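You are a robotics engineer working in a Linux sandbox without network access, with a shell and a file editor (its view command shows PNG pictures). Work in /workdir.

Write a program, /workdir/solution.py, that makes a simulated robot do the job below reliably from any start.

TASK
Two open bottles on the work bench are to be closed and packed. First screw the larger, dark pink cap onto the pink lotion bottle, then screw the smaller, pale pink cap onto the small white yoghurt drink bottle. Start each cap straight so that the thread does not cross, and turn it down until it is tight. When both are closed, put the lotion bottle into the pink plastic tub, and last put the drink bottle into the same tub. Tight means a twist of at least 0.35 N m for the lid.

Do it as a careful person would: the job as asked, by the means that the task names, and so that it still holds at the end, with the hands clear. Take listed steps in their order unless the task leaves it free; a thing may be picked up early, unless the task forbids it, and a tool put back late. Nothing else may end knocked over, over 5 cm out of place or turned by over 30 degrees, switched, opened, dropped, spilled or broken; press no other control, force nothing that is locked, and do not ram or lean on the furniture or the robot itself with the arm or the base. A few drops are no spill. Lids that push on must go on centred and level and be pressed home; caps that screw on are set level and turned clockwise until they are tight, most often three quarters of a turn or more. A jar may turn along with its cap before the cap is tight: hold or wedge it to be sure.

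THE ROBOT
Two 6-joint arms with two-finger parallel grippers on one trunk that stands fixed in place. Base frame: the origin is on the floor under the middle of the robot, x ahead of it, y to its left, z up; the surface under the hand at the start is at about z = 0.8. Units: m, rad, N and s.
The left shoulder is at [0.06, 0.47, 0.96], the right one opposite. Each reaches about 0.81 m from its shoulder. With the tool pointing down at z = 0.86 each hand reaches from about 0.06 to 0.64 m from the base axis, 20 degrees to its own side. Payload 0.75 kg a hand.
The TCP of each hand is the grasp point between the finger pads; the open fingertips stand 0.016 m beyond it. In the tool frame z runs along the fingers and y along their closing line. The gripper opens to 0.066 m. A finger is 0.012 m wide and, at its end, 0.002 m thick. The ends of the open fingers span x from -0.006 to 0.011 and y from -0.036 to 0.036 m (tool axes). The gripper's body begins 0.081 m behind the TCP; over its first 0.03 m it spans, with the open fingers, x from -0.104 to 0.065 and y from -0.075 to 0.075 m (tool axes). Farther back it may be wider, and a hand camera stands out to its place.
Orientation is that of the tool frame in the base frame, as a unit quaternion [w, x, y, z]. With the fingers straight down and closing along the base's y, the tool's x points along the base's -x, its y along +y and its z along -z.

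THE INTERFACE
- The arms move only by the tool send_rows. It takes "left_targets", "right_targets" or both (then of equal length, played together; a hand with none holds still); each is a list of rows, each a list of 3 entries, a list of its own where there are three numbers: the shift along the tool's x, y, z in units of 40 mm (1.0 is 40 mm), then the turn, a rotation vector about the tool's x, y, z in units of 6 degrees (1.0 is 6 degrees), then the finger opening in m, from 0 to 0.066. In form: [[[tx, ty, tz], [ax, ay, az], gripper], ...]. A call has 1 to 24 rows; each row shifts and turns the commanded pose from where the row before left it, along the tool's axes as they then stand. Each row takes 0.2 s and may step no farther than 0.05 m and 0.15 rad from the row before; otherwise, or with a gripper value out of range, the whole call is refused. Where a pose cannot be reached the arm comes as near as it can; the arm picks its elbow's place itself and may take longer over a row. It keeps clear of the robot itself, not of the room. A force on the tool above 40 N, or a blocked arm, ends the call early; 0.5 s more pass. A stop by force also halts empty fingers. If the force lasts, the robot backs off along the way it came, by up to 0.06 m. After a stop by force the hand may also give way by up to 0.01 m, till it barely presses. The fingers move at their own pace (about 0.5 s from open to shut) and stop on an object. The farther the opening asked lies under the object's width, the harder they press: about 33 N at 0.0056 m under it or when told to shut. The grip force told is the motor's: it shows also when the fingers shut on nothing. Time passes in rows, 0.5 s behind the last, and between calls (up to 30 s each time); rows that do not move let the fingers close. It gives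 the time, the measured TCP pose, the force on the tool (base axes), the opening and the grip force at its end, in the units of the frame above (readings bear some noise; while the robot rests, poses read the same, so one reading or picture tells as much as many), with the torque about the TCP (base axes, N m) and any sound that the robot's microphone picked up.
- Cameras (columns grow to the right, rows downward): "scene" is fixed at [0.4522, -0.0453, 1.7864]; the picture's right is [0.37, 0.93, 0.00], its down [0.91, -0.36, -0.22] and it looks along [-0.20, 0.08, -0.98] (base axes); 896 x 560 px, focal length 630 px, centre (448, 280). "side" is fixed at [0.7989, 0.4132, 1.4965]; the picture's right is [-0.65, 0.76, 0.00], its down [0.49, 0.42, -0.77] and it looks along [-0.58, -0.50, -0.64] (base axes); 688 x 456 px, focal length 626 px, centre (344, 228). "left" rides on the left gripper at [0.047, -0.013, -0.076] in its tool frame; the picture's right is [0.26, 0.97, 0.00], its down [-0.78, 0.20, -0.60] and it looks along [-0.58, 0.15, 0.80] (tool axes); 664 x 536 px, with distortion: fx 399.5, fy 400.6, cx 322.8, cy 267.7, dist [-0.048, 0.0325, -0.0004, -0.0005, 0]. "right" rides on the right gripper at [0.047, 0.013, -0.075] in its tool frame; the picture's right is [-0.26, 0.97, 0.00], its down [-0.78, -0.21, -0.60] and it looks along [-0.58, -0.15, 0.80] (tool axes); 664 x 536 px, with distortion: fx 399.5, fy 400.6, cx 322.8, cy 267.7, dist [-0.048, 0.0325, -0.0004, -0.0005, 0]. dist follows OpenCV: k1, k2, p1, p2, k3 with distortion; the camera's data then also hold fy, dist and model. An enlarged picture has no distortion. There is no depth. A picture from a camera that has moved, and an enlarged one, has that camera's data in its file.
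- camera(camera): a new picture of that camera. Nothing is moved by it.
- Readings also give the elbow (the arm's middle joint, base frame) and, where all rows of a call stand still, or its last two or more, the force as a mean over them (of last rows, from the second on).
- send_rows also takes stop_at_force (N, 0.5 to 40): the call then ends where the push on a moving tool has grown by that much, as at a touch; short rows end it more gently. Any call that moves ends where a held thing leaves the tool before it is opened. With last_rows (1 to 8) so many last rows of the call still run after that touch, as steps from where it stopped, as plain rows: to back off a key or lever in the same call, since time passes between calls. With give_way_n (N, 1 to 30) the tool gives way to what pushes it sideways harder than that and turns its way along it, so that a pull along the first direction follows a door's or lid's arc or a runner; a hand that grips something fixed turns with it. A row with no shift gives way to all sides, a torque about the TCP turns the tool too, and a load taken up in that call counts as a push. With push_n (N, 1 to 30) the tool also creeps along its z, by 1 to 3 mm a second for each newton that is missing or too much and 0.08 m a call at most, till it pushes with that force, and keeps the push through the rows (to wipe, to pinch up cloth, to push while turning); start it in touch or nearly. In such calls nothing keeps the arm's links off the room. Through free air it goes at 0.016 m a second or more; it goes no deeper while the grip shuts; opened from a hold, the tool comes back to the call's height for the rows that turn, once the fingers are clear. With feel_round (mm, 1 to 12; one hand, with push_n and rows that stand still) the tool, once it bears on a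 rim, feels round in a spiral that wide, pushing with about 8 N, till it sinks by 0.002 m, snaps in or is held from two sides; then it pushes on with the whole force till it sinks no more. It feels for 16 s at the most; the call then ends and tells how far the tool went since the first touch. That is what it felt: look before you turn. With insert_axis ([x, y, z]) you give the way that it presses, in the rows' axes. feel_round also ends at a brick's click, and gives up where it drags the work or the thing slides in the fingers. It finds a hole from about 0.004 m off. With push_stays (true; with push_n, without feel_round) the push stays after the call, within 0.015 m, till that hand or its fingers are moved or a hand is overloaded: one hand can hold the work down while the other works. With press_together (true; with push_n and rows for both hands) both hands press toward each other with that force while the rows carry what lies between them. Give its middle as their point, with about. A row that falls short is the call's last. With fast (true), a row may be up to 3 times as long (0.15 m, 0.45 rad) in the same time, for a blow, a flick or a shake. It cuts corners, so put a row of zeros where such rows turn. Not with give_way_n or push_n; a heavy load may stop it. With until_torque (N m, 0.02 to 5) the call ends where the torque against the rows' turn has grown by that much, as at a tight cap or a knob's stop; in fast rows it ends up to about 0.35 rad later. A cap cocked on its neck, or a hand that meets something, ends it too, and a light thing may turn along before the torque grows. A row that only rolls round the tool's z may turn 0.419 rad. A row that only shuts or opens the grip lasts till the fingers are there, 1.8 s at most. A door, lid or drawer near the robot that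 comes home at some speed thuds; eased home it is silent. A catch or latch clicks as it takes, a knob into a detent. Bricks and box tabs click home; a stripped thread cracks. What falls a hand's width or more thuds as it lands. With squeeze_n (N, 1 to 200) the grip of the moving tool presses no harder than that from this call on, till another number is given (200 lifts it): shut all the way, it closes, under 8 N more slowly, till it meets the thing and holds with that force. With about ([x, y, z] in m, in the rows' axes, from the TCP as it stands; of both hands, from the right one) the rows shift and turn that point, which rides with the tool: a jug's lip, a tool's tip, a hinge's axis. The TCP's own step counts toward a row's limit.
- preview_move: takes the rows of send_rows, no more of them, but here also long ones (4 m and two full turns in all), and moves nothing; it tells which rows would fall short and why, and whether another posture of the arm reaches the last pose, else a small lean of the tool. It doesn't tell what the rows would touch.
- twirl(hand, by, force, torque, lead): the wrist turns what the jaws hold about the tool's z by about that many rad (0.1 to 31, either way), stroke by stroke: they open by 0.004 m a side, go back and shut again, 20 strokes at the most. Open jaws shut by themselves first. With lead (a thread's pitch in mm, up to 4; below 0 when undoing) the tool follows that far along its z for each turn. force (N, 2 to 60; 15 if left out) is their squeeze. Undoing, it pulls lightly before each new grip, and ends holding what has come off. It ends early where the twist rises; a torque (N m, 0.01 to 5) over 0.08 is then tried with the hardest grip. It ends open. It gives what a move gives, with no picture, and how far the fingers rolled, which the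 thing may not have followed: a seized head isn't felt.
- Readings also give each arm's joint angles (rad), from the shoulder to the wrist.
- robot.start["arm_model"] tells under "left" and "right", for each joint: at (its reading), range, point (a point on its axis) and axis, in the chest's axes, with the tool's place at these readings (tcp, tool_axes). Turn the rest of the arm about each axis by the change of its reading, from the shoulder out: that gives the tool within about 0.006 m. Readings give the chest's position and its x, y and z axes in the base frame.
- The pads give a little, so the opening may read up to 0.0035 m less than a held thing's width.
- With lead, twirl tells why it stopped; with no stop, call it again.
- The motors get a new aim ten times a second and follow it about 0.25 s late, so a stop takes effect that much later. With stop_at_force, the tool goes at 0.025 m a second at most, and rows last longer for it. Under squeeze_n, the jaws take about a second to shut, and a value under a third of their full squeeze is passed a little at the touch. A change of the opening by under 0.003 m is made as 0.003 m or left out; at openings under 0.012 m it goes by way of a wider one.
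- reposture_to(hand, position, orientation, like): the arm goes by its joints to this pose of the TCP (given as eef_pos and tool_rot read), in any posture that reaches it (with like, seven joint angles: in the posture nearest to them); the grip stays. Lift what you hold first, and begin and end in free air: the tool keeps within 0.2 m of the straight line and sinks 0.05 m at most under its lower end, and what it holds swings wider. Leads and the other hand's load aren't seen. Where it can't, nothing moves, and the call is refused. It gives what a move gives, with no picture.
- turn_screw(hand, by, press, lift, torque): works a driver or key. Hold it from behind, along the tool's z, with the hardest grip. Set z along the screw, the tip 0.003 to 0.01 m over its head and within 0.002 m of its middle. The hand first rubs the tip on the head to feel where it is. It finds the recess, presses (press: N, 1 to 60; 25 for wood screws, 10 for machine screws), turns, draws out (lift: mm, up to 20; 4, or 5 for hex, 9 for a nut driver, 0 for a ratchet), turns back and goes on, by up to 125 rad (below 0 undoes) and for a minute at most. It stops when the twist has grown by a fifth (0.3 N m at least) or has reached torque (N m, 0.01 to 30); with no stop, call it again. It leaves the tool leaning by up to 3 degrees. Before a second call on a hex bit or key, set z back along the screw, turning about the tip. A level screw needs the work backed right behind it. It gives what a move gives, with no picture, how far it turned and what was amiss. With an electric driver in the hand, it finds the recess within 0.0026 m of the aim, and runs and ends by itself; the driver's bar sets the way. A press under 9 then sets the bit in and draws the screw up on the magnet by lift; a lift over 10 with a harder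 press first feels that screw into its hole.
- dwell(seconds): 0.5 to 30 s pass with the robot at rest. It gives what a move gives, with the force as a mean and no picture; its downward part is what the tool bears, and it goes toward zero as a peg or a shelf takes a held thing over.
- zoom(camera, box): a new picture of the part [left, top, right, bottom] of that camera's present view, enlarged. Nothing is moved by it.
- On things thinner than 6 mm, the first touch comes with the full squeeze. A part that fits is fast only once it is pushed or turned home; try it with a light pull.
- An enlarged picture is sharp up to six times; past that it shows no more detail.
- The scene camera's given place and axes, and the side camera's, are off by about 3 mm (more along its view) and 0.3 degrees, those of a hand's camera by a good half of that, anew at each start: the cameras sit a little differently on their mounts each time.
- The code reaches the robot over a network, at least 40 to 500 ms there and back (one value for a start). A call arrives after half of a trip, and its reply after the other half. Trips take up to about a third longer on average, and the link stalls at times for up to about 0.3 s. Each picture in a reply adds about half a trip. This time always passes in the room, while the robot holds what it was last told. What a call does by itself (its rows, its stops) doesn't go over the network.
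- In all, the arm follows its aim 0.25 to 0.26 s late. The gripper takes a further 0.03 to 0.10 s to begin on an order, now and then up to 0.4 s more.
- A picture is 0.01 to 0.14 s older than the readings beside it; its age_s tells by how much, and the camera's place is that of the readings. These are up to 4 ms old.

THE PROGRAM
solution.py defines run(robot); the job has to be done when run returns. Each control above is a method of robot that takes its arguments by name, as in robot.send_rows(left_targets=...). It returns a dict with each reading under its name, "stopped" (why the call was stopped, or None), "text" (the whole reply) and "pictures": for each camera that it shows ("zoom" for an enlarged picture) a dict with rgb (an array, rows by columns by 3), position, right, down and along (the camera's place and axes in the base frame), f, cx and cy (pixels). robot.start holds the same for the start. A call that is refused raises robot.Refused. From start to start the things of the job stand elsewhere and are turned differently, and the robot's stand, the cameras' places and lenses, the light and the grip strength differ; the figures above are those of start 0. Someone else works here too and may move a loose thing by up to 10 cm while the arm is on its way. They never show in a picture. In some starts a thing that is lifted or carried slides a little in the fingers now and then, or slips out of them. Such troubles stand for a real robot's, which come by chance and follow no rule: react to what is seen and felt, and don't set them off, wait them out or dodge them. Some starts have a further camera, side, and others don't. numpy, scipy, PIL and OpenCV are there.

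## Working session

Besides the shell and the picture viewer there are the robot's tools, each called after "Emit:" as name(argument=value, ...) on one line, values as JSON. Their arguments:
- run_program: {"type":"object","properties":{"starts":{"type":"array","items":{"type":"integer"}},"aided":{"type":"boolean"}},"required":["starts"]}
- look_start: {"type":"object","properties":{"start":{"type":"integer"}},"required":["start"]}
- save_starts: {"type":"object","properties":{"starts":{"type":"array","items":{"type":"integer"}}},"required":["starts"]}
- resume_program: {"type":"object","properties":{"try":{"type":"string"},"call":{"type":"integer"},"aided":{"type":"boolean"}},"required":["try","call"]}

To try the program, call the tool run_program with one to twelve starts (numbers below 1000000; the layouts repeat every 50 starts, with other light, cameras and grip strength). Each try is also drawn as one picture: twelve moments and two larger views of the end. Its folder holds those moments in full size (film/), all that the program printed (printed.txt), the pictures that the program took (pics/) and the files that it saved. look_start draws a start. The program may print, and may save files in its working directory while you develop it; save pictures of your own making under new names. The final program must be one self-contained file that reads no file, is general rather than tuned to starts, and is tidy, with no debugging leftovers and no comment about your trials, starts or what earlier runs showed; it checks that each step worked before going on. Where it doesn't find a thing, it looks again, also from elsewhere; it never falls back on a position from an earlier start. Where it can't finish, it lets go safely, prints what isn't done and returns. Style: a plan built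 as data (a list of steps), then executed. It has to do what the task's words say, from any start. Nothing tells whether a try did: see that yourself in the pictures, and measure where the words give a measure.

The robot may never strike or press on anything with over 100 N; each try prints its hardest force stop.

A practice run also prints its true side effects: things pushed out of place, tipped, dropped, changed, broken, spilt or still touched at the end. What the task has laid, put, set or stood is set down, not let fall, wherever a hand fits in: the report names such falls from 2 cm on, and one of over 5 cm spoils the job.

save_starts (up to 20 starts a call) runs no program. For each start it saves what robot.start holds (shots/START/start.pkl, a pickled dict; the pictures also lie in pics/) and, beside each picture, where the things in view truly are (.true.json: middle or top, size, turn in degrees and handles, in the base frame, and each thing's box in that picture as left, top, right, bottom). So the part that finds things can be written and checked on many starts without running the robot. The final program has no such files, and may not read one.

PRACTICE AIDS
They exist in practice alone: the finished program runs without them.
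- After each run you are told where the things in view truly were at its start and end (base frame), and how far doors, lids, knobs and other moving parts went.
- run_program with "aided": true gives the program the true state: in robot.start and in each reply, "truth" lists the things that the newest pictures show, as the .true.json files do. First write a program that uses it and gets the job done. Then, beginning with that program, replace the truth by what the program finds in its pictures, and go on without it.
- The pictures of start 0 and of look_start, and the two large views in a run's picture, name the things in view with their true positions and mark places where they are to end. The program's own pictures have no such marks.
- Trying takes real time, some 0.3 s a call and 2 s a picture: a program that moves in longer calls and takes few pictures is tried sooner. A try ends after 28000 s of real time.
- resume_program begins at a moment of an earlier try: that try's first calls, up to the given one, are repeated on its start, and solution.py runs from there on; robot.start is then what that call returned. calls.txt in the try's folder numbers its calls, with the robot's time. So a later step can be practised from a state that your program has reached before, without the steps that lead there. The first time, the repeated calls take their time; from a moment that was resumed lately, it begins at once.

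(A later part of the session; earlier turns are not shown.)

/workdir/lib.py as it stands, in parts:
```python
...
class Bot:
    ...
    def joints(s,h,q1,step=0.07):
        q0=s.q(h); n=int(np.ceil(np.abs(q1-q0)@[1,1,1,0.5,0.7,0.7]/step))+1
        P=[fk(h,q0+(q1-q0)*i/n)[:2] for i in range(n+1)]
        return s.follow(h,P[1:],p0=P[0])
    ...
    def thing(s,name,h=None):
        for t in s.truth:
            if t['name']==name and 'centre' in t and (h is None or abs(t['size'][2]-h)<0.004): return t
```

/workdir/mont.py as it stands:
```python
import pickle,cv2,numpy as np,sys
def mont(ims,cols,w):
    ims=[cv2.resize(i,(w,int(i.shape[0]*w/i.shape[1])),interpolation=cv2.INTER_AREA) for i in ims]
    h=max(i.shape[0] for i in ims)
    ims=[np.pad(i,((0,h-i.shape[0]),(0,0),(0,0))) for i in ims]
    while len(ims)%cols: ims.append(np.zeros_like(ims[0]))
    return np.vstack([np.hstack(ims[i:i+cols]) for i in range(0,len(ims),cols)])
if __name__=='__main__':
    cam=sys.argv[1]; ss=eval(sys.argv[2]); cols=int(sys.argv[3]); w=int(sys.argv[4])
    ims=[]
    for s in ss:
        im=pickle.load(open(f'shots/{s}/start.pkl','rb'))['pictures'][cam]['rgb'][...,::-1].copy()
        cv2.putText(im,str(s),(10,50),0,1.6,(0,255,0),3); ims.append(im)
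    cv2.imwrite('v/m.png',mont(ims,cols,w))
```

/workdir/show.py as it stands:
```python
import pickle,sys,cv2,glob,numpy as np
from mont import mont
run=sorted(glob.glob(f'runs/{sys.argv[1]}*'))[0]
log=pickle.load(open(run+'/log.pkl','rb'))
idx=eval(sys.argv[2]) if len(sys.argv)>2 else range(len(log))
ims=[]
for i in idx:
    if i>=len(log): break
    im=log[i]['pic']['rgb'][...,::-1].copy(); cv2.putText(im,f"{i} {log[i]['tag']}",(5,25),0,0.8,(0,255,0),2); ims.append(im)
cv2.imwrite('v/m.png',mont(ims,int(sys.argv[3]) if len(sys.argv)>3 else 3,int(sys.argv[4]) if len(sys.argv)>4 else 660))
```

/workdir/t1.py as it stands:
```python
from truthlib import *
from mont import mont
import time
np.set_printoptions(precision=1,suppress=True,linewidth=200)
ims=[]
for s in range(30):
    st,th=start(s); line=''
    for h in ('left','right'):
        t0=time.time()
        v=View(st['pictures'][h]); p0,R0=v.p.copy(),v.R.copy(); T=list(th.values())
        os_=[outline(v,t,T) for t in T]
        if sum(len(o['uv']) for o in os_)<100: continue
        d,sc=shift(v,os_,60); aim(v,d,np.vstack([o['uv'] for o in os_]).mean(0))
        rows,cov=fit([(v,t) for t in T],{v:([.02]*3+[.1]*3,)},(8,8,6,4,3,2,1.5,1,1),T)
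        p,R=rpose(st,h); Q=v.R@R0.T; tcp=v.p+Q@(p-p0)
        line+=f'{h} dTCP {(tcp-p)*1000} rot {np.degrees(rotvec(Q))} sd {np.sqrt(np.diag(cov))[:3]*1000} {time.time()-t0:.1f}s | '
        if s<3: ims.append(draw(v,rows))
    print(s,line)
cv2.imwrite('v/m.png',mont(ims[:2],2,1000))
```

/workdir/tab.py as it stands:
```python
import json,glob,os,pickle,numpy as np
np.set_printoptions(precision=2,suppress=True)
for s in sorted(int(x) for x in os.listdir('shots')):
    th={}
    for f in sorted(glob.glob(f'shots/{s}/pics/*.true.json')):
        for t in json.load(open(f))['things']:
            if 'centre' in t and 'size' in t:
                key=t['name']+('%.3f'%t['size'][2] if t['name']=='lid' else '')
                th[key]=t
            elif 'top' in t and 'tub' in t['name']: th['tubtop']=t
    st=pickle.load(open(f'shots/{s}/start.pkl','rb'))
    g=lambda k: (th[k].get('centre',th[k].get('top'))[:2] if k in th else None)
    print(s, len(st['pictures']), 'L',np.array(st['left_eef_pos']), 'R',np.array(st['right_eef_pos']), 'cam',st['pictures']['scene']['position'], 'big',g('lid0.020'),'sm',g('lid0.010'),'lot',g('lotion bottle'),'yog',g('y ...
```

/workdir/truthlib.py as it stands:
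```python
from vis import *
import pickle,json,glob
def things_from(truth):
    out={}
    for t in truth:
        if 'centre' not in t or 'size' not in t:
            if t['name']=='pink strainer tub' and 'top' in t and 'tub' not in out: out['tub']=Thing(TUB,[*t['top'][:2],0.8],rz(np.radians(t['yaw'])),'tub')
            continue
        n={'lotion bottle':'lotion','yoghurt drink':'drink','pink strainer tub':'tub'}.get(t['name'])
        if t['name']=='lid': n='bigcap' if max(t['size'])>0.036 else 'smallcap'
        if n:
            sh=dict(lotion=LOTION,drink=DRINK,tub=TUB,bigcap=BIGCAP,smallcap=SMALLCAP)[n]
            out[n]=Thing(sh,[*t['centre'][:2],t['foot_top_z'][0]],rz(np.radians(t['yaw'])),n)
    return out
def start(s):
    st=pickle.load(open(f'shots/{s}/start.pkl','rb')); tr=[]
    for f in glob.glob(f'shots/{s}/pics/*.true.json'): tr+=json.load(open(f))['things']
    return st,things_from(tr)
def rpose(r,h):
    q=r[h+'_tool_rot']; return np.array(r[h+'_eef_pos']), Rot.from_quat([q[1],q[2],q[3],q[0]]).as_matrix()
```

View /workdir/v/m.png

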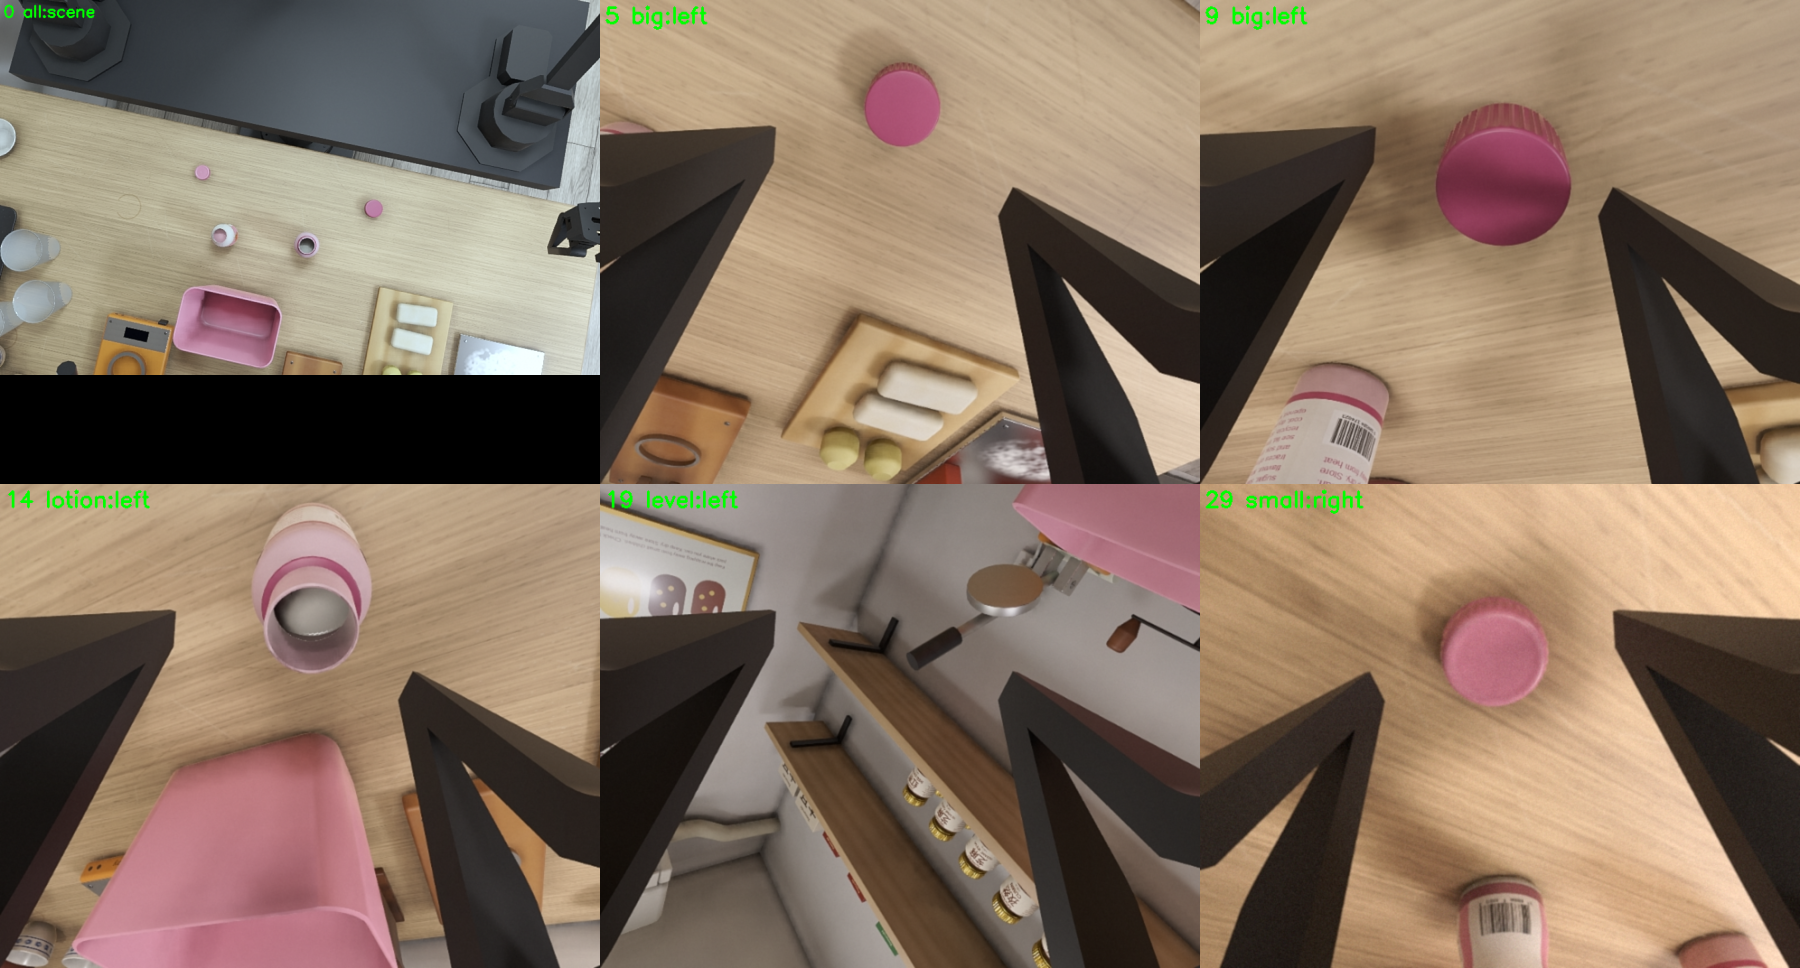

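```bash
cd /workdir && python show.py 006_start41 "[20,21,22,40,41,42]" 3 480
```

```text
(no output)
```

View /workdir/v/m.png

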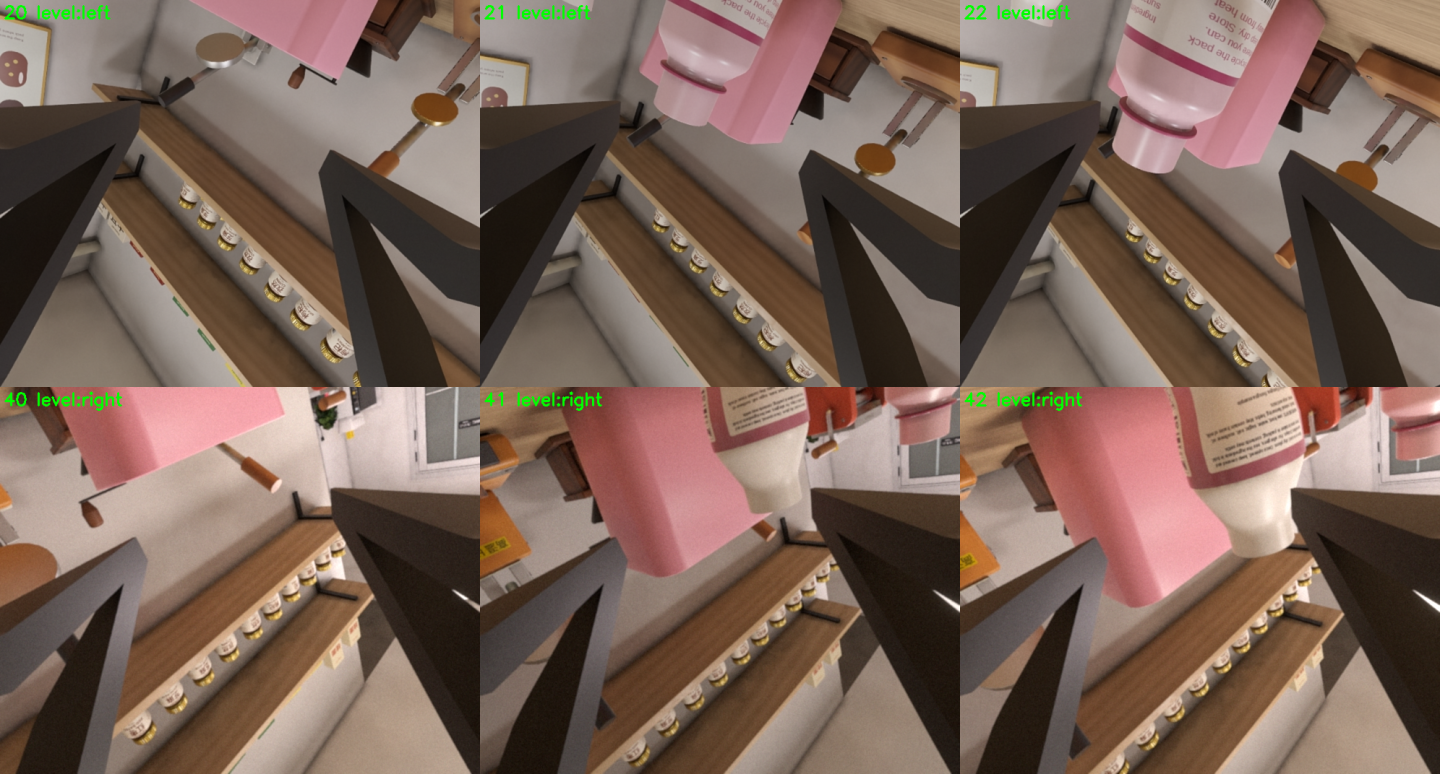

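```bash
mkdir -p /workdir/src /workdir/old && cd /workdir && mv t1.py t2.py t3.py rect.py tab.py old/ && cat > src/10_geometry.py <<'EOF'
"""Screw the caps onto the lotion bottle and the drink bottle, then pack both into the tub.

The things are found by laying their known outlines over the edges in the pictures. One estimate
holds their places together with the errors of the arms' readings and of the cameras, so that each
picture also tells where the hand truly is. The job itself is the list PLAN at the end of the file.
Lengths are in metres, except in the tables of shapes, which are in millimetres.
"""
import itertools
from dataclasses import dataclass

import cv2
import numpy as np
from scipy.spatial.transform import Rotation

BENCH = 0.8
STAND_TOP, STAND_FRONT = 0.832, 0.2
UP = np.array([0.0, 0.0, 1.0])
SIDE = {"left": 1.0, "right": -1.0}


class Trouble(Exception):
    """A step has not worked, and has to be tried anew or given up."""


# ---------------------------------------------------------------- frames

def unit(vectors):
    vectors = np.asarray(vectors, float)
    return vectors / np.maximum(np.linalg.norm(vectors, axis=-1, keepdims=True), 1e-12)


def turned(rotation_vector):
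    return cv2.Rodrigues(np.asarray(rotation_vector, float))[0]


def turn_of(axes):
    return Rotation.from_matrix(axes).as_rotvec()


def about_y(angle):
    c, s = np.cos(angle), np.sin(angle)
    return np.array([[c, 0, s], [0, 1, 0], [-s, 0, c]])


def about_z(angle):
    c, s = np.cos(angle), np.sin(angle)
    return np.array([[c, -s, 0], [s, c, 0], [0, 0, 1]])


def wrapped(angle):
    return (angle + np.pi) % (2 * np.pi) - np.pi


def frame(position=(0, 0, 0), axes=np.eye(3)):
    pose = np.eye(4)
    pose[:3, :3], pose[:3, 3] = axes, position
    return pose


def inverse(pose):
    return frame(-pose[:3, 3] @ pose[:3, :3], pose[:3, :3].T)


def outward(pose, points):
    """Points given in a frame, as its parent sees them."""
    return points @ pose[:3, :3].T + pose[:3, 3]


def inward(pose, points):
    """Points given in a frame's parent, as the frame sees them."""
    return (points - pose[:3, 3]) @ pose[:3, :3]


def moved(pose, step):
    """The pose shifted by step[:3] and turned about its own origin by step[3:], in outer axes."""
    step = np.r_[step, np.zeros(6 - len(step))]
    return frame(pose[:3, 3] + step[:3], turned(step[3:]) @ pose[:3, :3])


def step_between(start, end):
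    return np.r_[end[:3, 3] - start[:3, 3], turn_of(end[:3, :3] @ start[:3, :3].T)]


def lever(offset):
    """Carries a small motion over to a point that lies at this offset on the same body."""
    x, y, z = offset
    matrix = np.eye(6)
    matrix[:3, 3:] = [[0, z, -y], [-z, 0, x], [y, -x, 0]]
    return matrix


def tilt_of(pose):
    return np.arccos(np.clip(pose[2, 2], -1, 1))


def pointing(heading, lean, roll=0.0):
    """Tool axes that lean from straight down toward a heading; at roll 0 the camera is below."""
    return about_z(heading) @ about_y(np.pi - lean) @ about_z(roll)


# ---------------------------------------------------------------- the arm's joints

UPPER_ARM, ARM_BEND, FOREARM, HAND_LENGTH = 0.30585, 0.19595, 0.3, 0.1998
JOINT_LOW = np.array([-2.95, -1.75, 0.1, -2.95, -1.77, -2.95])
JOINT_HIGH = np.array([2.95, 1.17, 3.0, 2.95, 2.12, 2.95])
PARKED = np.array([0.1, -0.4, 1.5, 0.0, 1.7, 0.0])


def shoulder_of(hand):
    return np.array([0.06, 0.47 * SIDE[hand], 0.96])


def links(hand, joints):
    """The tool's pose, and a point on each joint's axis with that axis."""
    mirror = -SIDE[hand]
    shoulder, waist = shoulder_of(hand), about_z(mirror * joints[0])
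    elbow = shoulder + waist @ about_y(joints[1] + ARM_BEND)[:, 2] * UPPER_ARM
    forearm = waist @ about_y(joints[1] + joints[2]) @ about_z(mirror * joints[3])
    wrist = elbow + forearm[:, 2] * FOREARM
    axes = forearm @ about_y(joints[4]) @ about_z(mirror * joints[5])
    return (frame(wrist + axes[:, 2] * HAND_LENGTH, axes),
            np.array([shoulder, shoulder, elbow, wrist, wrist, wrist]),
            np.array([mirror * UP, waist[:, 1], waist[:, 1], mirror * forearm[:, 2],
                      forearm[:, 1], mirror * axes[:, 2]]))


def joint_motions(hand, joints, point):
    """How each joint moves and turns a point that rides with the tool, one column a joint."""
    _, pivots, axes = links(hand, joints)
    return np.c_[np.cross(axes, point - pivots), axes].T


def wrist_reach(hand, pose):
    return np.linalg.norm(pose[:3, 3] - pose[:3, 2] * HAND_LENGTH - shoulder_of(hand))


def joints_for(hand, pose, like=PARKED):
    """The joint angles nearest to `like` that give this pose, or None if it is out of reach."""
    mirror, reach = -SIDE[hand], wrist_reach(hand, pose)
    if not 0.15 < reach < UPPER_ARM + FOREARM - 0.002:
        return None
    x, y, z = pose[:3, 3] - pose[:3, 2] * HAND_LENGTH - shoulder_of(hand)
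    heading, slope = np.arctan2(y, x), np.arctan2(np.hypot(x, y), z)
    upper = slope - np.arccos((reach**2 + UPPER_ARM**2 - FOREARM**2) / (2 * reach * UPPER_ARM))
    fore = slope + np.arccos((reach**2 + FOREARM**2 - UPPER_ARM**2) / (2 * reach * FOREARM))
    rest = (about_z(heading) @ about_y(fore)).T @ pose[:3, :3]
    choices = [np.array([mirror * heading, upper - ARM_BEND, fore - upper + ARM_BEND,
                         mirror * np.arctan2(flip * rest[1, 2], flip * rest[0, 2]),
                         flip * np.arccos(np.clip(rest[2, 2], -1, 1)),
                         mirror * np.arctan2(flip * rest[2, 1], -flip * rest[2, 0])])
               for flip in (1, -1)]
    return min(choices, key=lambda joints: abs(joints[3] - like[3]))


def within_limits(joints, margin=0.0):
    return joints is not None and bool(np.all((joints > JOINT_LOW + margin) & (joints < JOINT_HIGH - margin)))


EOF
cat > src/20_shapes.py <<'EOF'
# ---------------------------------------------------------------- shapes

# The way in which the colour changes along an edge's normal, in the channels of a View:
# (not wooden, pink, bright). An outline takes its kind from what lies behind it.
ANY, TO_WOOD = (0, 0, 0), (-1, 0, 0)
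PINKER, PALER, BRIGHTER, DARKER = (0, 1, 0), (0, -1, 0), (0, 0, 1), (0, 0, -1)
CIRCLE = np.linspace(-np.pi, np.pi, 120, endpoint=False)


def edge_table(points, normals, change, line):
    """Rows of: point, normal of the plane through edge and eye, colour change, number of the line."""
    return np.c_[points, normals, np.tile((*change, line), (len(points), 1))]


def on_circle(radius, height, angles):
    return np.stack(np.broadcast_arrays(radius * np.cos(angles), radius * np.sin(angles), height), -1)


def corner(radius, height, rounding, first, last):
    angles = np.radians(np.linspace(first, last, 8))
    return list(zip(radius + rounding * np.cos(angles), height + rounding * np.sin(angles)))


class Round:
    """A turned shape that stands on its origin.

    profile: (radius, height) from the foot up. rings: (radius, height, colour change upward), where
    TO_WOOD stands for a sharp end of the shape. paint: (radius, height, least and most pink).
    """

    def __init__(self, profile, rings, paint):
        self.profile = np.array(profile, float) / 1000
        self.radius, self.height = self.profile.max(0)
        self.rings = [(radius / 1000, height / 1000, change) for radius, height, change in rings]
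        self.paint = np.array(paint, float) / (1000, 1000, 1, 1)
        run = np.r_[0, np.cumsum(np.linalg.norm(np.diff(self.profile, axis=0), axis=1))]
        fine = np.stack([np.interp(np.arange(0, run[-1], 0.0004), run, c) for c in self.profile.T], 1)
        self.surface = np.c_[fine, unit(np.gradient(fine, axis=0)[:, ::-1] * (1, -1))]

    def distance(self, points):
        height = points[..., 2]
        side = np.hypot(points[..., 0], points[..., 1]) - np.interp(height, *self.profile.T[::-1])
        end = np.abs(height - self.height / 2) - self.height / 2
        return np.hypot(np.maximum(side, 0), np.maximum(end, 0)) + np.minimum(np.maximum(side, end), 0)

    def hull(self):
        heights = np.linspace(0, self.height, int(self.height / 0.012) + 2)[:, None]
        return on_circle(np.interp(heights, *self.profile.T[::-1]), heights, CIRCLE[::8]).reshape(-1, 3)

    def open_to(self, points, eye):
        along = unit(eye - points)[:, None] * np.geomspace(0.0015, 0.13, 20)[:, None]
        return self.distance(points[:, None] + along).min(1) > -0.0004

    def skin(self, eye):
        rows = np.repeat(self.paint, 20, 0)
        points = on_circle(rows[:, 0], rows[:, 1], np.tile(CIRCLE[::6], len(self.paint)))
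        return np.c_[points, rows[:, 2:]][self.open_to(points, eye)]

    def silhouette(self, eye):
        """Where the line of sight grazes the surface."""
        radius, height, out, up = self.surface.T
        fixed, swing = out * radius + up * (height - eye[2]), out * np.hypot(eye[0], eye[1])
        rows = np.flatnonzero(np.abs(fixed) < 0.999 * np.abs(swing))
        angles = np.arccos(fixed[rows] / swing[rows])
        facing = fixed[:, None] - swing[:, None] * np.cos(CIRCLE)
        row, column = np.nonzero(facing[:-1] * facing[1:] < 0)
        rows = np.r_[rows, rows, row + facing[row, column] / (facing[row, column] - facing[row + 1, column])]
        angles = np.r_[angles, -angles, CIRCLE[column]] + np.arctan2(eye[1], eye[0])
        radius, height, out, up = (np.interp(rows, np.arange(len(c)), c) for c in self.surface.T)
        return edge_table(on_circle(radius, height, angles), unit(on_circle(out, up, angles)), TO_WOOD, 0)

    def edges(self, eye):
        spokes = on_circle(1.0, 0.0, CIRCLE)
        tables = [self.silhouette(eye)]
        for line, (radius, height, change) in enumerate(self.rings, 1):
            points = on_circle(radius, height, CIRCLE)
            normals = unit(np.cross(points - eye, np.cross(UP, spokes)))
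            normals *= np.sign(normals[:, 2:])
            front = (unit(eye - points) * spokes).sum(1)
            if change == TO_WOOD:
                normals *= np.sign((normals * spokes).sum(1))[:, None]
                shown = (front < 0) == ((height > self.height / 2) == (eye[2] > height))
            else:
                shown = front > 0.08
            tables.append(edge_table(points, normals, change, line)[shown])
        table = np.vstack(tables)
        table = table[self.open_to(table[:, :3], eye)]
        behind = unit(table[:, :3] - eye)[:, None] * np.geomspace(0.0015, 0.13, 20)[:, None]
        on_itself = self.distance((table[:, :3] + 0.0007 * table[:, 3:6])[:, None] + behind).min(1) < 0
        table[on_itself & (table[:, 6] != 0), 6:9] = ANY
        return table[~(on_itself & (table[:, 9] == 0))]


class Tub:
    """An open box with rounded corners and sloping walls that stands on its origin."""

    height, floor, wall, rounding, radius = 0.152, 0.004, 0.003, 0.021, 0.102
    foot, top = np.array([0.0775, 0.0425]), np.array([0.0925, 0.0575])
    pink = (0.4, 1.6)

    def half_size(self, height):
        return self.foot + (self.top - self.foot) * np.clip(np.asarray(height)[..., None] / self.height, 0, 1)

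    def beside(self, points):
        """How far points lie outside the walls' outer face."""
        gap = np.abs(points[..., :2]) - self.half_size(points[..., 2]) + self.rounding
        return np.linalg.norm(np.maximum(gap, 0), axis=-1) + np.minimum(gap.max(-1), 0) - self.rounding

    def distance(self, points):
        side = np.abs(self.beside(points) + self.wall / 2) - self.wall / 2
        over = points[..., 2] - self.height
        return np.where(over > 0, np.hypot(np.maximum(side, 0), over), side)

    def loop(self, height, inset=0.0):
        """Points round the wall at a height, and the level outward direction at each."""
        half = self.half_size(height) - self.rounding
        points, spokes = [], []
        for quarter, sign in enumerate(np.array([(1, 1), (-1, 1), (-1, -1), (1, -1)])):
            out = on_circle(1.0, 0.0, (quarter + np.linspace(0, 1, 9)) * np.pi / 2)
            bend = np.r_[half * sign, height] + out * (self.rounding - inset)
            run = np.cross(UP, out[-1]) * 2 * half[quarter % 2]
            share = np.linspace(0, 1, 20 if quarter % 2 else 36)[1:-1, None]
            points += [bend, bend[-1] + share * run]
            spokes += [out, np.tile(out[-1], (len(share), 1))]
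        return np.vstack(points), np.vstack(spokes)

    def hull(self):
        return np.vstack([self.loop(height)[0][::3] for height in (0, self.height)])

    def skin(self, eye):
        points = np.vstack([self.loop(height, 0.008)[0][::6] for height in (0.02, self.height - 0.01)])
        return np.c_[points, np.tile(self.pink, (len(points), 1))]

    def edges(self, eye):
        (rim, spokes), foot = self.loop(self.height), self.loop(0.002)[0]
        tangents = np.cross(UP, spokes)
        faces = unit(np.cross(tangents, rim - foot))
        front = ((eye - rim) * faces).sum(1) > 0
        upper = ~front if eye[2] > self.height else front

        def line(points, away, shown, change, number):
            normals = unit(np.cross(points - eye, tangents))
            normals *= np.sign((normals * away).sum(1))[:, None]
            return edge_table(points, normals, change, number)[shown]

        tables = [line(rim, rim - foot, upper, TO_WOOD, 0), line(foot, foot - rim, front, TO_WOOD, 1)]
        if eye[2] > self.height:
            tables.append(line(self.loop(self.height, self.wall)[0], spokes, front, BRIGHTER, 2))
        for i in np.flatnonzero(front != np.roll(front, 1)):
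            points = foot[i] + np.linspace(0.1, 0.9, 30)[:, None] * (rim[i] - foot[i])
            normal = unit(np.cross(rim[i] - eye, rim[i] - foot[i]))
            tables.append(edge_table(points, np.tile(normal * np.sign(normal @ spokes[i]), (30, 1)), TO_WOOD, 3))
        return np.vstack(tables)


LOTION = Round(
    corner(21, 4, 4, -90, 0) + [(25, 17.9), (25.25, 18), (25.25, 68), (25, 68.1), (25, 77), (24.7, 80), (23.8, 83),
                                (22.2, 85.8), (20, 88.3), (17.5, 91), (16.2, 93.5), (18.6, 93.9), (18.9, 95),
                                (18.6, 96.2), (16, 96.4), (16, 116)],
    rings=[(16, 116, TO_WOOD), (14.7, 116, DARKER), (25.25, 68, PALER), (25.25, 64.5, PINKER),
           (25.25, 21.5, PALER), (25.25, 18, PINKER), (16, 96.3, PALER), (18.8, 94.2, PINKER)],
    paint=[(25, 10, 0.1, 0.9), (25, 73, 0.1, 0.9), (22.2, 85.8, 0.1, 0.9), (17.5, 96.3, 0.5, 2), (16, 108, 0.1, 0.9)])
DRINK = Round(
    corner(19, 4, 4, -90, 0) + [(23.3, 5), (23.3, 22), (22.8, 27), (21.6, 33), (20.7, 38), (20.6, 42), (21.4, 48),
                                (22.7, 55), (23.3, 60), (23.3, 68.5), (22.8, 69), (22.2, 72), (20.3, 77),
                                (15.2, 88), (14.2, 90.5), (14, 92), (14, 103)],
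    rings=[(14, 103, TO_WOOD), (14, 103, DARKER), (23.3, 68.7, PALER), (23.3, 5, PINKER)],
    paint=[(20.3, 77, -0.2, 0.25), (17, 84, -0.2, 0.25), (14, 97, -0.2, 0.25)])
BIG_CAP = Round(
    [(19, 0), (19, 18.5)] + corner(17.8, 18.8, 1.2, 0, 90),
    rings=[(19, 0, TO_WOOD), (18.7, 19.6, BRIGHTER)],
    paint=[(6, 20, 0.9, 2.5), (15, 20, 0.9, 2.5)])
SMALL_CAP = Round(
    [(16.8, 0), (16.8, 1), (16.4, 1.5)] + corner(14.2, 7.8, 2.2, 0, 90),
    rings=[(16.8, 0, TO_WOOD), (15.8, 9.3, BRIGHTER)],
    paint=[(5, 10, 0.4, 1.4), (12, 10, 0.4, 1.4)])
TUB = Tub()

# The hand as tapering blocks in the tool frame: two cuts (z, least x, most x, least y, most y) each.
# A finger's y counts outward from half the opening.
FINGER_BLOCKS = [((15.7, -1.5, 8.5, 0, 2), (-22, -16, 16.1, 3, 18.2)),
                 ((-22, -16, 16.1, 3, 18.2), (-50, -28, 22, 5, 28)),
                 ((-50, -28, 22, 5, 28), (-75, -28, 22, 5, 30))]
PALM_BLOCKS = [((-75, -35, 22, -75, 75), (-98, -35, 22, -75, 75)),
               ((-98, -40, 14, -24, 24), (-138, -40, 14, -24, 24)),
               ((-97, -117, -40, -22, 22), (-140, -117, -40, -22, 22)),
               ((-68, 22, 66, -26, 26), (-94, 22, 66, -26, 26)),
               ((-138, -32, 32, -32, 32), (-225, -32, 32, -32, 32))]
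FINGER_CORNERS = np.array([(-1.44, -0.07, 15.7), (8.5, -0.07, 15.7), (8.5, 1.9, 15.7), (-1.44, 1.9, 15.7),
                           (-14.7, 3.54, -22), (15, 3, -22), (16.1, 18.2, -22), (-16, 17, -22)]) / 1000
FINGERTIP, FULL_OPENING, LINK_RADIUS = 0.0157, 0.066, 0.04


def block_points(block, spacing=10):
    """Points all over the faces of a block."""
    near, far = np.array(block, float)
    sizes = (far[2] - far[1], far[4] - far[3], near[0] - far[0])
    u, v, w = (c.ravel() for c in np.meshgrid(*(np.linspace(0, 1, int(size / spacing) + 2) for size in sizes)))
    z, x0, x1, y0, y1 = (near + w[:, None] * (far - near)).T
    on_face = (u % 1 == 0) | (v % 1 == 0) | (w % 1 == 0)
    return np.c_[x0 + u * (x1 - x0), y0 + v * (y1 - y0), z][on_face] / 1000


FINGER_PARTS = [block_points(block) for block in FINGER_BLOCKS]
PALM_PARTS = [block_points(block) for block in PALM_BLOCKS]


class Hand:
    """The gripper's shape in the tool frame, at some opening."""

    def __init__(self, opening):
        self.opening = opening
        self.parts = [self.finger(part, side) for part in FINGER_PARTS for side in (1, -1)] + PALM_PARTS

    def finger(self, points, side):
        return (points + (0, self.opening / 2, 0)) * (1, side, 1)

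    def hull(self):
        return np.vstack(self.parts)

    def distance(self, points):
        x, y, z = np.moveaxis(points * 1000, -1, 0)
        nearest = np.inf
        for blocks, across in ((FINGER_BLOCKS, np.abs(y) - self.opening * 500), (PALM_BLOCKS, y)):
            for near, far in blocks:
                x0, x1, y0, y1 = (np.interp(z, (far[0], near[0]), (far[i], near[i])) for i in range(1, 5))
                gaps = np.maximum([x0 - x, y0 - across, far[0] - z], [x - x1, across - y1, z - near[0]])
                nearest = np.minimum(nearest, np.linalg.norm(np.maximum(gaps, 0), axis=0) + np.minimum(gaps.max(0), 0))
        return nearest / 1000

    def edges(self, eye):
        """The outlines of the two fingers' ends."""
        tables = []
        for side, i, j in itertools.product((1, -1), range(4), (0, 1)):
            corners = self.finger(FINGER_CORNERS, side)
            start, end = corners[i], corners[(i + 1) % 4 if j else i + 4]
            normal = unit(np.cross(start - eye, end - eye))
            normal *= np.sign(normal @ (start - corners.mean(0)))
            if ((corners - start) @ normal).max() < 1e-5:
                points = np.linspace(start, end, int(np.linalg.norm(end - start) / 0.001) + 1)[1:-1]
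                tables.append(edge_table(points, np.tile(normal, (len(points), 1)), BRIGHTER, 0))
        return np.vstack(tables)


EOF
```

```text
(no output)
```

```bash
cd /workdir && cat > src/30_estimate.py <<'EOF'
# ---------------------------------------------------------------- what is where, and how surely

def spreads(shift, turn):
    """A covariance of pose from standard deviations of shift (m) and turn (degrees)."""
    return np.diag(np.r_[np.broadcast_to(shift, 3), np.radians(np.broadcast_to(turn, 3))] ** 2)


FIXED_CAMERA_ERROR = spreads(0.004, 0.35)
HAND_CAMERA_ERROR = spreads(0.0015, 0.15)
JOINT_ERROR = np.diag([0.015, 0.02, 0.025, 0.06, 0.06, 0.1]) ** 2
TOOL_SLACK = spreads(0.0018, (0.5, 0.5, 0.8))
OUTLINE_ERROR = spreads(0.00015, 0.15)
ON_BENCH = spreads((0.02, 0.02, 0.0002), (0.05, 0.05, 5))


class Body:
    """A frame with an estimated place in its parent, or in the room if it has none."""

    def __init__(self, estimate, name, shape=None, parent=None, place=None, error=ON_BENCH):
        self.name, self.shape, self.parent, self.place = name, shape, parent, place
        self.estimate, self.span = estimate, estimate.enrol(self, error)

    def pose(self):
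        return self.parent.pose() @ self.place if self.parent else self.place

    def motions(self, point):
        """How each estimated error moves and turns a point of this body."""
        matrix = self.parent.motions(point) if self.parent else np.zeros((6, len(self.estimate.covariance)))
        axes = self.parent.pose()[:3, :3] if self.parent else np.eye(3)
        matrix[:, self.span] = lever(point - self.pose()[:3, 3]) @ np.kron(np.eye(2), axes)
        return matrix

    def nudge(self, step):
        if self.place is not None:
            self.place = moved(self.place, step)

    def settle(self, parent, place, error):
        """Start afresh with a new parent and place."""
        self.parent, self.place = parent, place
        self.estimate.fade(self, 0.0, error)


class Joints(Body):
    """An arm's end by its joint readings, whose errors are estimated."""

    def __init__(self, estimate, hand):
        super().__init__(estimate, hand + " joints", error=JOINT_ERROR)
        self.hand, self.read, self.offsets = hand, PARKED, np.zeros(6)

    def pose(self):
        return links(self.hand, self.read + self.offsets)[0]

    def motions(self, point):
        matrix = np.zeros((6, len(self.estimate.covariance)))
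        matrix[:, self.span] = joint_motions(self.hand, self.read + self.offsets, point)
        return matrix

    def nudge(self, step):
        self.offsets = self.offsets + step


class Estimate:
    """A Kalman filter over the errors of all bodies."""

    def __init__(self):
        self.bodies, self.covariance = [], np.zeros((0, 0))

    def enrol(self, body, error):
        self.bodies.append(body)
        self.covariance = np.pad(self.covariance, (0, 6))
        self.covariance[-6:, -6:] = error
        return slice(6 * len(self.bodies) - 6, 6 * len(self.bodies))

    def fade(self, body, kept, added):
        self.covariance[body.span] *= kept
        self.covariance[:, body.span] *= kept
        self.covariance[body.span, body.span] += added

    def relative(self, thing, camera):
        """How the errors move a thing as a camera sees it, and the covariance of that motion."""
        pose = thing.pose()
        motions = thing.motions(pose[:3, 3]) - camera.motions(pose[:3, 3])
        from_top = lever(-pose[:3, 2] * getattr(thing.shape, "height", 0.0))
        return motions, motions @ self.covariance @ motions.T + from_top @ OUTLINE_ERROR @ from_top.T

    def correct(self, thing, camera, seen, remaining):
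        """Take in that the camera sees the thing at a pose, with the covariance that remains."""
        seen = inverse(camera.pose()) @ seen
        motions, expected = self.relative(thing, camera)
        gain = self.covariance @ motions.T @ np.linalg.inv(expected)
        total = np.zeros(len(gain))
        for _ in range(4):
            step = gain @ (step_between(thing.pose(), camera.pose() @ seen) + motions @ total) - total
            total += step
            for body in self.bodies:
                body.nudge(step[body.span])
        self.covariance -= gain @ (expected - remaining) @ gain.T
        self.covariance = (self.covariance + self.covariance.T) / 2


EOF
cat > src/40_vision.py <<'EOF'
# ---------------------------------------------------------------- pictures

# From relative changes of red, green and blue to the channels: not wooden, pink, bright.
CHANNELS = np.array([(0, -3, 3), (1, -2, 1), (1 / 3, 1 / 3, 1 / 3)], np.float32).T
BLACK = 15.0
CLEAR_BENCH = np.array([(0.25, -0.3), (0.6, 0.22)])


def camera_pose(picture):
    axes = np.array([picture["right"], picture["down"], picture["along"]], float).T
    return frame(picture["position"], Rotation.from_matrix(axes).as_matrix())


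def sample(image, pixels):
    flat = pixels.reshape(-1, 2).astype(np.float32)
    padded = np.pad(flat, ((0, -len(flat) % 1024), (0, 0))).reshape(-1, 1024, 2)
    values = cv2.remap(image, padded, None, cv2.INTER_LINEAR, borderMode=cv2.BORDER_REPLICATE)
    return values.reshape(-1, *image.shape[2:])[:len(flat)].reshape(*pixels.shape[:-1], *image.shape[2:])


class View:
    """One picture, with the body of the camera that took it."""

    def __init__(self, picture, camera, wood):
        self.camera, self.pose = camera, camera.pose()
        self.focal = np.array([picture["f"], picture.get("fy", picture["f"])])
        self.centre = np.array([picture["cx"], picture["cy"]]) - 0.5
        self.lens = np.array(picture.get("dist", np.zeros(5)), float)
        self.colours = cv2.GaussianBlur(picture["rgb"].astype(np.float32), (0, 0), 0.7) + BLACK
        self.size = np.array(self.colours.shape[1::-1])
        self.robot_range = np.full(self.colours.shape[:2], 99, np.float32)
        self.wood = self.bench_colour(wood)
        self.channels = np.log(self.colours / self.wood) @ CHANNELS
        self.smoothed = {}

    @property
    def eye(self):
        return self.pose[:3, 3]

    def project(self, points):
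        """Pixels of points; those beside or behind the camera land far outside the picture."""
        ahead = inward(self.pose, points)
        flat = ahead[..., :2] / np.maximum(ahead[..., 2:], 1e-4)
        if self.lens.any():
            k1, k2, p1, p2, k3 = self.lens
            x, y = np.moveaxis(np.clip(flat, -1.6, 1.6), -1, 0)
            r2 = x * x + y * y
            scale = 1 + r2 * (k1 + r2 * (k2 + r2 * k3))
            flat = np.stack([x * scale + 2 * p1 * x * y + p2 * (r2 + 2 * x * x),
                             y * scale + p1 * (r2 + 2 * y * y) + 2 * p2 * x * y], -1)
        return np.where(ahead[..., 2:] > 1e-4, np.clip(flat * self.focal + self.centre, -9999, 9999), -9999)

    def holds(self, pixels):
        return ((pixels > 2) & (pixels < self.size - 3)).all(-1)

    def bench_colour(self, otherwise):
        x, y = np.meshgrid(*(np.arange(low, high, 0.008) for low, high in CLEAR_BENCH.T))
        pixels = self.project(np.c_[x.ravel(), y.ravel(), np.full(x.size, BENCH)])
        red, green, blue = (colours := sample(self.colours, pixels)).T
        woody = self.holds(pixels) & (red > 0.95 * green) & (red < 1.45 * green) & (blue < 0.92 * green) & (green > 80)
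        return np.median(colours[woody], 0) if woody.sum() > 100 else otherwise

    def cover(self, points, margin):
        """Mark a convex part of the robot, with a margin in metres."""
        ahead = inward(self.pose, points)
        points = points[np.abs(ahead[:, :2]).max(1) < 1.5 * ahead[:, 2]]
        if len(points) > 2:
            nearest = np.linalg.norm(points - self.eye, axis=1)
            hull = cv2.convexHull(self.project(points).round().astype(np.int32))
            layer = np.zeros(self.robot_range.shape, np.uint8)
            cv2.fillConvexPoly(layer, hull, 1)
            cv2.polylines(layer, [hull], True, 1, int(min(2 * margin * self.focal[0] / nearest.mean(), 200)) + 1)
            self.robot_range[layer > 0] = np.minimum(self.robot_range[layer > 0], nearest.min())

    def slopes(self, blur):
        """The channels' rates of change to the right and downward, over about `blur` pixels."""
        if blur not in self.smoothed:
            smooth = cv2.GaussianBlur(self.channels, (0, 0), 0.7 * blur)
            self.smoothed[blur] = [cv2.Sobel(smooth, cv2.CV_32F, *way) * blur / 3 for way in ((1, 0), (0, 1))]
        return self.smoothed[blur]


def crossed(thing, points, directions):
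    """Which rays from the points pass through a thing."""
    pose, shape = thing.pose(), thing.shape
    size = np.hypot(shape.radius, shape.height / 2)
    to_middle = outward(pose, UP * shape.height / 2) - points
    run = (to_middle * directions).sum(1)
    near = (np.linalg.norm(to_middle - run[:, None] * directions, axis=1) < size) & (run > -size)
    runs = np.maximum(run[near, None] + np.linspace(-size, size, 48), 0.003)
    along = points[near, None] + directions[near, None] * runs[..., None]
    near[near] = shape.distance(inward(pose, along)).min(1) < size / 48
    return near


class Outline:
    """The edges of a shape at a pose that a view should show, given the other things."""

    def __init__(self, view, shape, pose, others, most=240):
        table = shape.edges(inward(pose, view.eye))
        pixels = view.project(outward(pose, table[:, :3]))
        gap = max(2.0, 4 * np.ptp(np.clip(pixels, 0, view.size), axis=0).max() / most)
        table = table[np.unique(np.c_[pixels // gap, table[:, 9]], axis=0, return_index=True)[1]]
        points, normals, change = outward(pose, table[:, :3]), table[:, 3:6] @ pose[:3, :3].T, table[:, 6:9]
        pixels, rays = view.project(points), unit(points - view.eye)
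        ranges = np.linalg.norm(points - view.eye, axis=1)
        robot = sample(view.robot_range, pixels.round())
        shown = view.holds(pixels) & (robot > ranges + 0.02)
        landing = (points + rays * ((BENCH - points[:, 2:]) / np.minimum(rays[:, 2:], -1e-6)))[:, :2]
        on_wood = (robot > 9) & ((landing > CLEAR_BENCH[0]) & (landing < CLEAR_BENCH[1])).all(1)
        for other in others:
            shown &= ~crossed(other, points, -rays)
            on_wood &= ~crossed(other, points, rays)
        change[(change[:, 0] != 0) & ~on_wood] = ANY
        self.share = shown.mean()
        self.points, self.normals, self.change, self.pixels, self.ranges, rays = (
            a[shown] for a in (points, normals, change, pixels, ranges, rays))
        across = unit(view.project(self.points + 1e-4 * np.cross(self.normals, rays)) - self.pixels)[:, ::-1] * (1, -1)
        scale = ((view.project(self.points + 1e-5 * self.normals) - self.pixels) * across).sum(1) / 1e-5
        self.across, self.scale = across * np.sign(scale)[:, None], np.abs(scale)

    def __len__(self):
        return len(self.points)

    def response(self, slope):
        """How strongly changes of colour, one row an edge point, are of the kind expected."""
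        expected = (slope * self.change[:, None]).sum(-1)
        return np.where(self.change.any(1)[:, None], expected, np.linalg.norm(slope * (0.7, 0.7, 0.7), axis=-1))

    def measure(self, view, reach):
        """How many pixels from each point the likeliest edge lies, and its strength."""
        offsets = np.arange(-np.ceil(2.5 * reach) - 2, np.ceil(2.5 * reach) + 2.1, 0.5)
        lines = self.pixels[:, None] + self.across[:, None] * offsets[:, None]
        along = (self.across[:, ::-1] * (1, -1))[:, None]
        colours = sum(sample(view.colours, lines + shift * along) for shift in (-1.5, 0, 1.5))
        strength = self.response((colours[:, 4:] - colours[:, :-4]) / colours.mean(1, keepdims=True) @ CHANNELS)
        lines, offsets = lines[:, 3:-3], offsets[3:-3]
        before, here, after = strength[:, :-2], strength[:, 1:-1], strength[:, 2:]
        usable = view.holds(lines) & (sample(view.robot_range, lines.round()) > self.ranges[:, None] + 0.02)
        merit = ((here >= before) & (here > after) & usable) * np.sqrt(np.maximum(here, 0))
        best = (np.arange(len(self)), (merit * np.exp(-0.35 * (offsets / reach) ** 2)).argmax(1))
        bend = np.minimum(before - 2 * here + after, -1e-6)[best]
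        found = merit[best] > 0
        return (offsets[best[1]] + 0.25 * (before - after)[best] / bend) * found, here[best] * found


def paint_fits(view, skin, pixels):
    """From 0 to 1: how well the colour at each pixel suits the skin point that it stands for."""
    figure, pink, _ = np.moveaxis(sample(view.channels, pixels), -1, 0)
    beyond = np.maximum(np.maximum(skin[:, 3:4] - pink, pink - skin[:, 4:5]), 0)
    return np.exp(-(beyond / 0.15) ** 2) * np.clip(figure / 0.25, 0, 1)


def shown_skin(view, shape, pose, others):
    skin = shape.skin(inward(pose, view.eye))
    skin[:, :3] = points = outward(pose, skin[:, :3])
    pixels = view.project(points)
    shown = view.holds(pixels) & (sample(view.robot_range, pixels.round()) > np.linalg.norm(points - view.eye, axis=1))
    for other in others:
        shown &= ~crossed(other, points, unit(view.eye - points))
    return skin[shown]


def promise(view, shape, pose, others, steps, blur):
    """A rough score for each of many small steps from a pose."""
    outline, skin = Outline(view, shape, pose, others, most=70), shown_skin(view, shape, pose, others)
    if len(outline) < 8:
        return np.zeros(len(steps))

    def pixels_of(points):
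        return view.project(points[:, None] + steps[:, :3] + np.cross(steps[:, 3:], (points - pose[:3, 3])[:, None]))

    pixels = pixels_of(outline.points)
    slope = sum(sample(image, pixels) * outline.across[:, None, i:i + 1] for i, image in enumerate(view.slopes(blur)))
    score = (np.clip(outline.response(slope) / 0.3, -0.2, 1) * view.holds(pixels)).mean(0)
    skin = skin[::len(skin) // 24 + 1]
    return score * (0.3 + 0.7 * paint_fits(view, skin, pixels_of(skin[:, :3])).mean(0)) if len(skin) else score


@dataclass
class Match:
    """A shape laid over a view: its pose and covariance, and how well it fits."""
    pose: np.ndarray
    covariance: np.ndarray
    outline: Outline
    fit: float = 0.0
    paint: float = 0.0

    @property
    def in_view(self):
        return len(self.outline) >= 20 and self.outline.share > 0.15

    @property
    def good(self):
        return self.in_view and self.fit > 0.5 and self.paint > 0.5


def refine(view, shape, pose, others, expected, covariance, reach):
    """Draw a shape from a first pose onto the edges, held back toward the pose expected."""
    stiffness = np.linalg.inv(covariance)
    for reach in np.r_[np.geomspace(reach, 1.5, int(2.5 * np.log(reach))), 1.2, 1.2]:
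        outline = Outline(view, shape, pose, others)
        if len(outline) < 8:
            return Match(pose, covariance, outline)
        gaps, strengths = outline.measure(view, reach)
        rows = outline.scale[:, None] * np.c_[outline.normals, np.cross(outline.points - pose[:3, 3], outline.normals)]
        noise = np.hypot(0.4 * reach, 0.00015 * outline.scale)
        trust = np.clip(strengths / 0.15, 0, 1) ** 2 * min(1, 25 / len(outline)) / noise**2
        pull, step = stiffness @ step_between(pose, expected), np.zeros(6)
        for _ in range(5):
            weights = trust / (1 + ((gaps - rows @ step) / (1.5 * noise)) ** 2) ** 2
            information = rows.T @ (rows * weights[:, None]) + stiffness
            step = np.linalg.solve(information, rows.T @ (weights * gaps) + pull)
        pose = moved(pose, step)
    outline.hits = (strengths > 0.05) & (np.abs(gaps - rows @ step) < 1.5 * noise)
    outline.gaps, outline.strengths = gaps - rows @ step, strengths
    skin = shown_skin(view, shape, pose, others) if hasattr(shape, "skin") else []
    paint = paint_fits(view, skin, view.project(skin[:, None, :3])).mean() if len(skin) > 3 else 1.0
    return Match(pose, np.linalg.inv(information), outline, outline.hits.mean(), paint)


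def match_near(view, shape, expected, covariance, others):
    """Find a shape within the covariance of the pose expected."""
    middle = outward(expected, UP * shape.height / 2)
    ray, distance = unit(middle - view.eye), np.linalg.norm(middle - view.eye)
    sideways = unit(np.cross(ray, view.pose[:3, 1]))
    size, scale = np.hypot(shape.radius, shape.height / 2), view.focal[0] / distance
    to_pixels = scale * np.array([[*sideways, 0, 0, 0], [*np.cross(ray, sideways), 0, 0, 0], [0, 0, 0, *ray * size / 2]])
    to_pixels = to_pixels @ lever(middle - expected[:3, 3])
    spread = to_pixels @ covariance @ to_pixels.T
    sigmas = np.sqrt(np.diag(spread))
    if sigmas.max() < 1.5:
        return refine(view, shape, expected, others, expected, covariance, 3)
    blur = int(np.clip(max(scale * shape.radius / 8, sigmas.max() / 12), 2, 6))
    counts = np.minimum(3.5 * sigmas // blur, (40, 40, 3))
    grid = blur * np.stack(np.meshgrid(*(np.arange(-n, n + 1) for n in counts)), -1).reshape(-1, 3)
    scaled = grid @ np.linalg.inv(spread)
    surprise = (scaled * grid).sum(1)
    steps, surprise = (scaled @ to_pixels @ covariance)[surprise < 16], surprise[surprise < 16]
    best = (promise(view, shape, expected, others, steps, blur) - 0.005 * surprise).argmax()
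    return refine(view, shape, moved(expected, steps[best]), others, expected, covariance, 1.5 * blur + 2)


EOF
```

```text
(no output)
```

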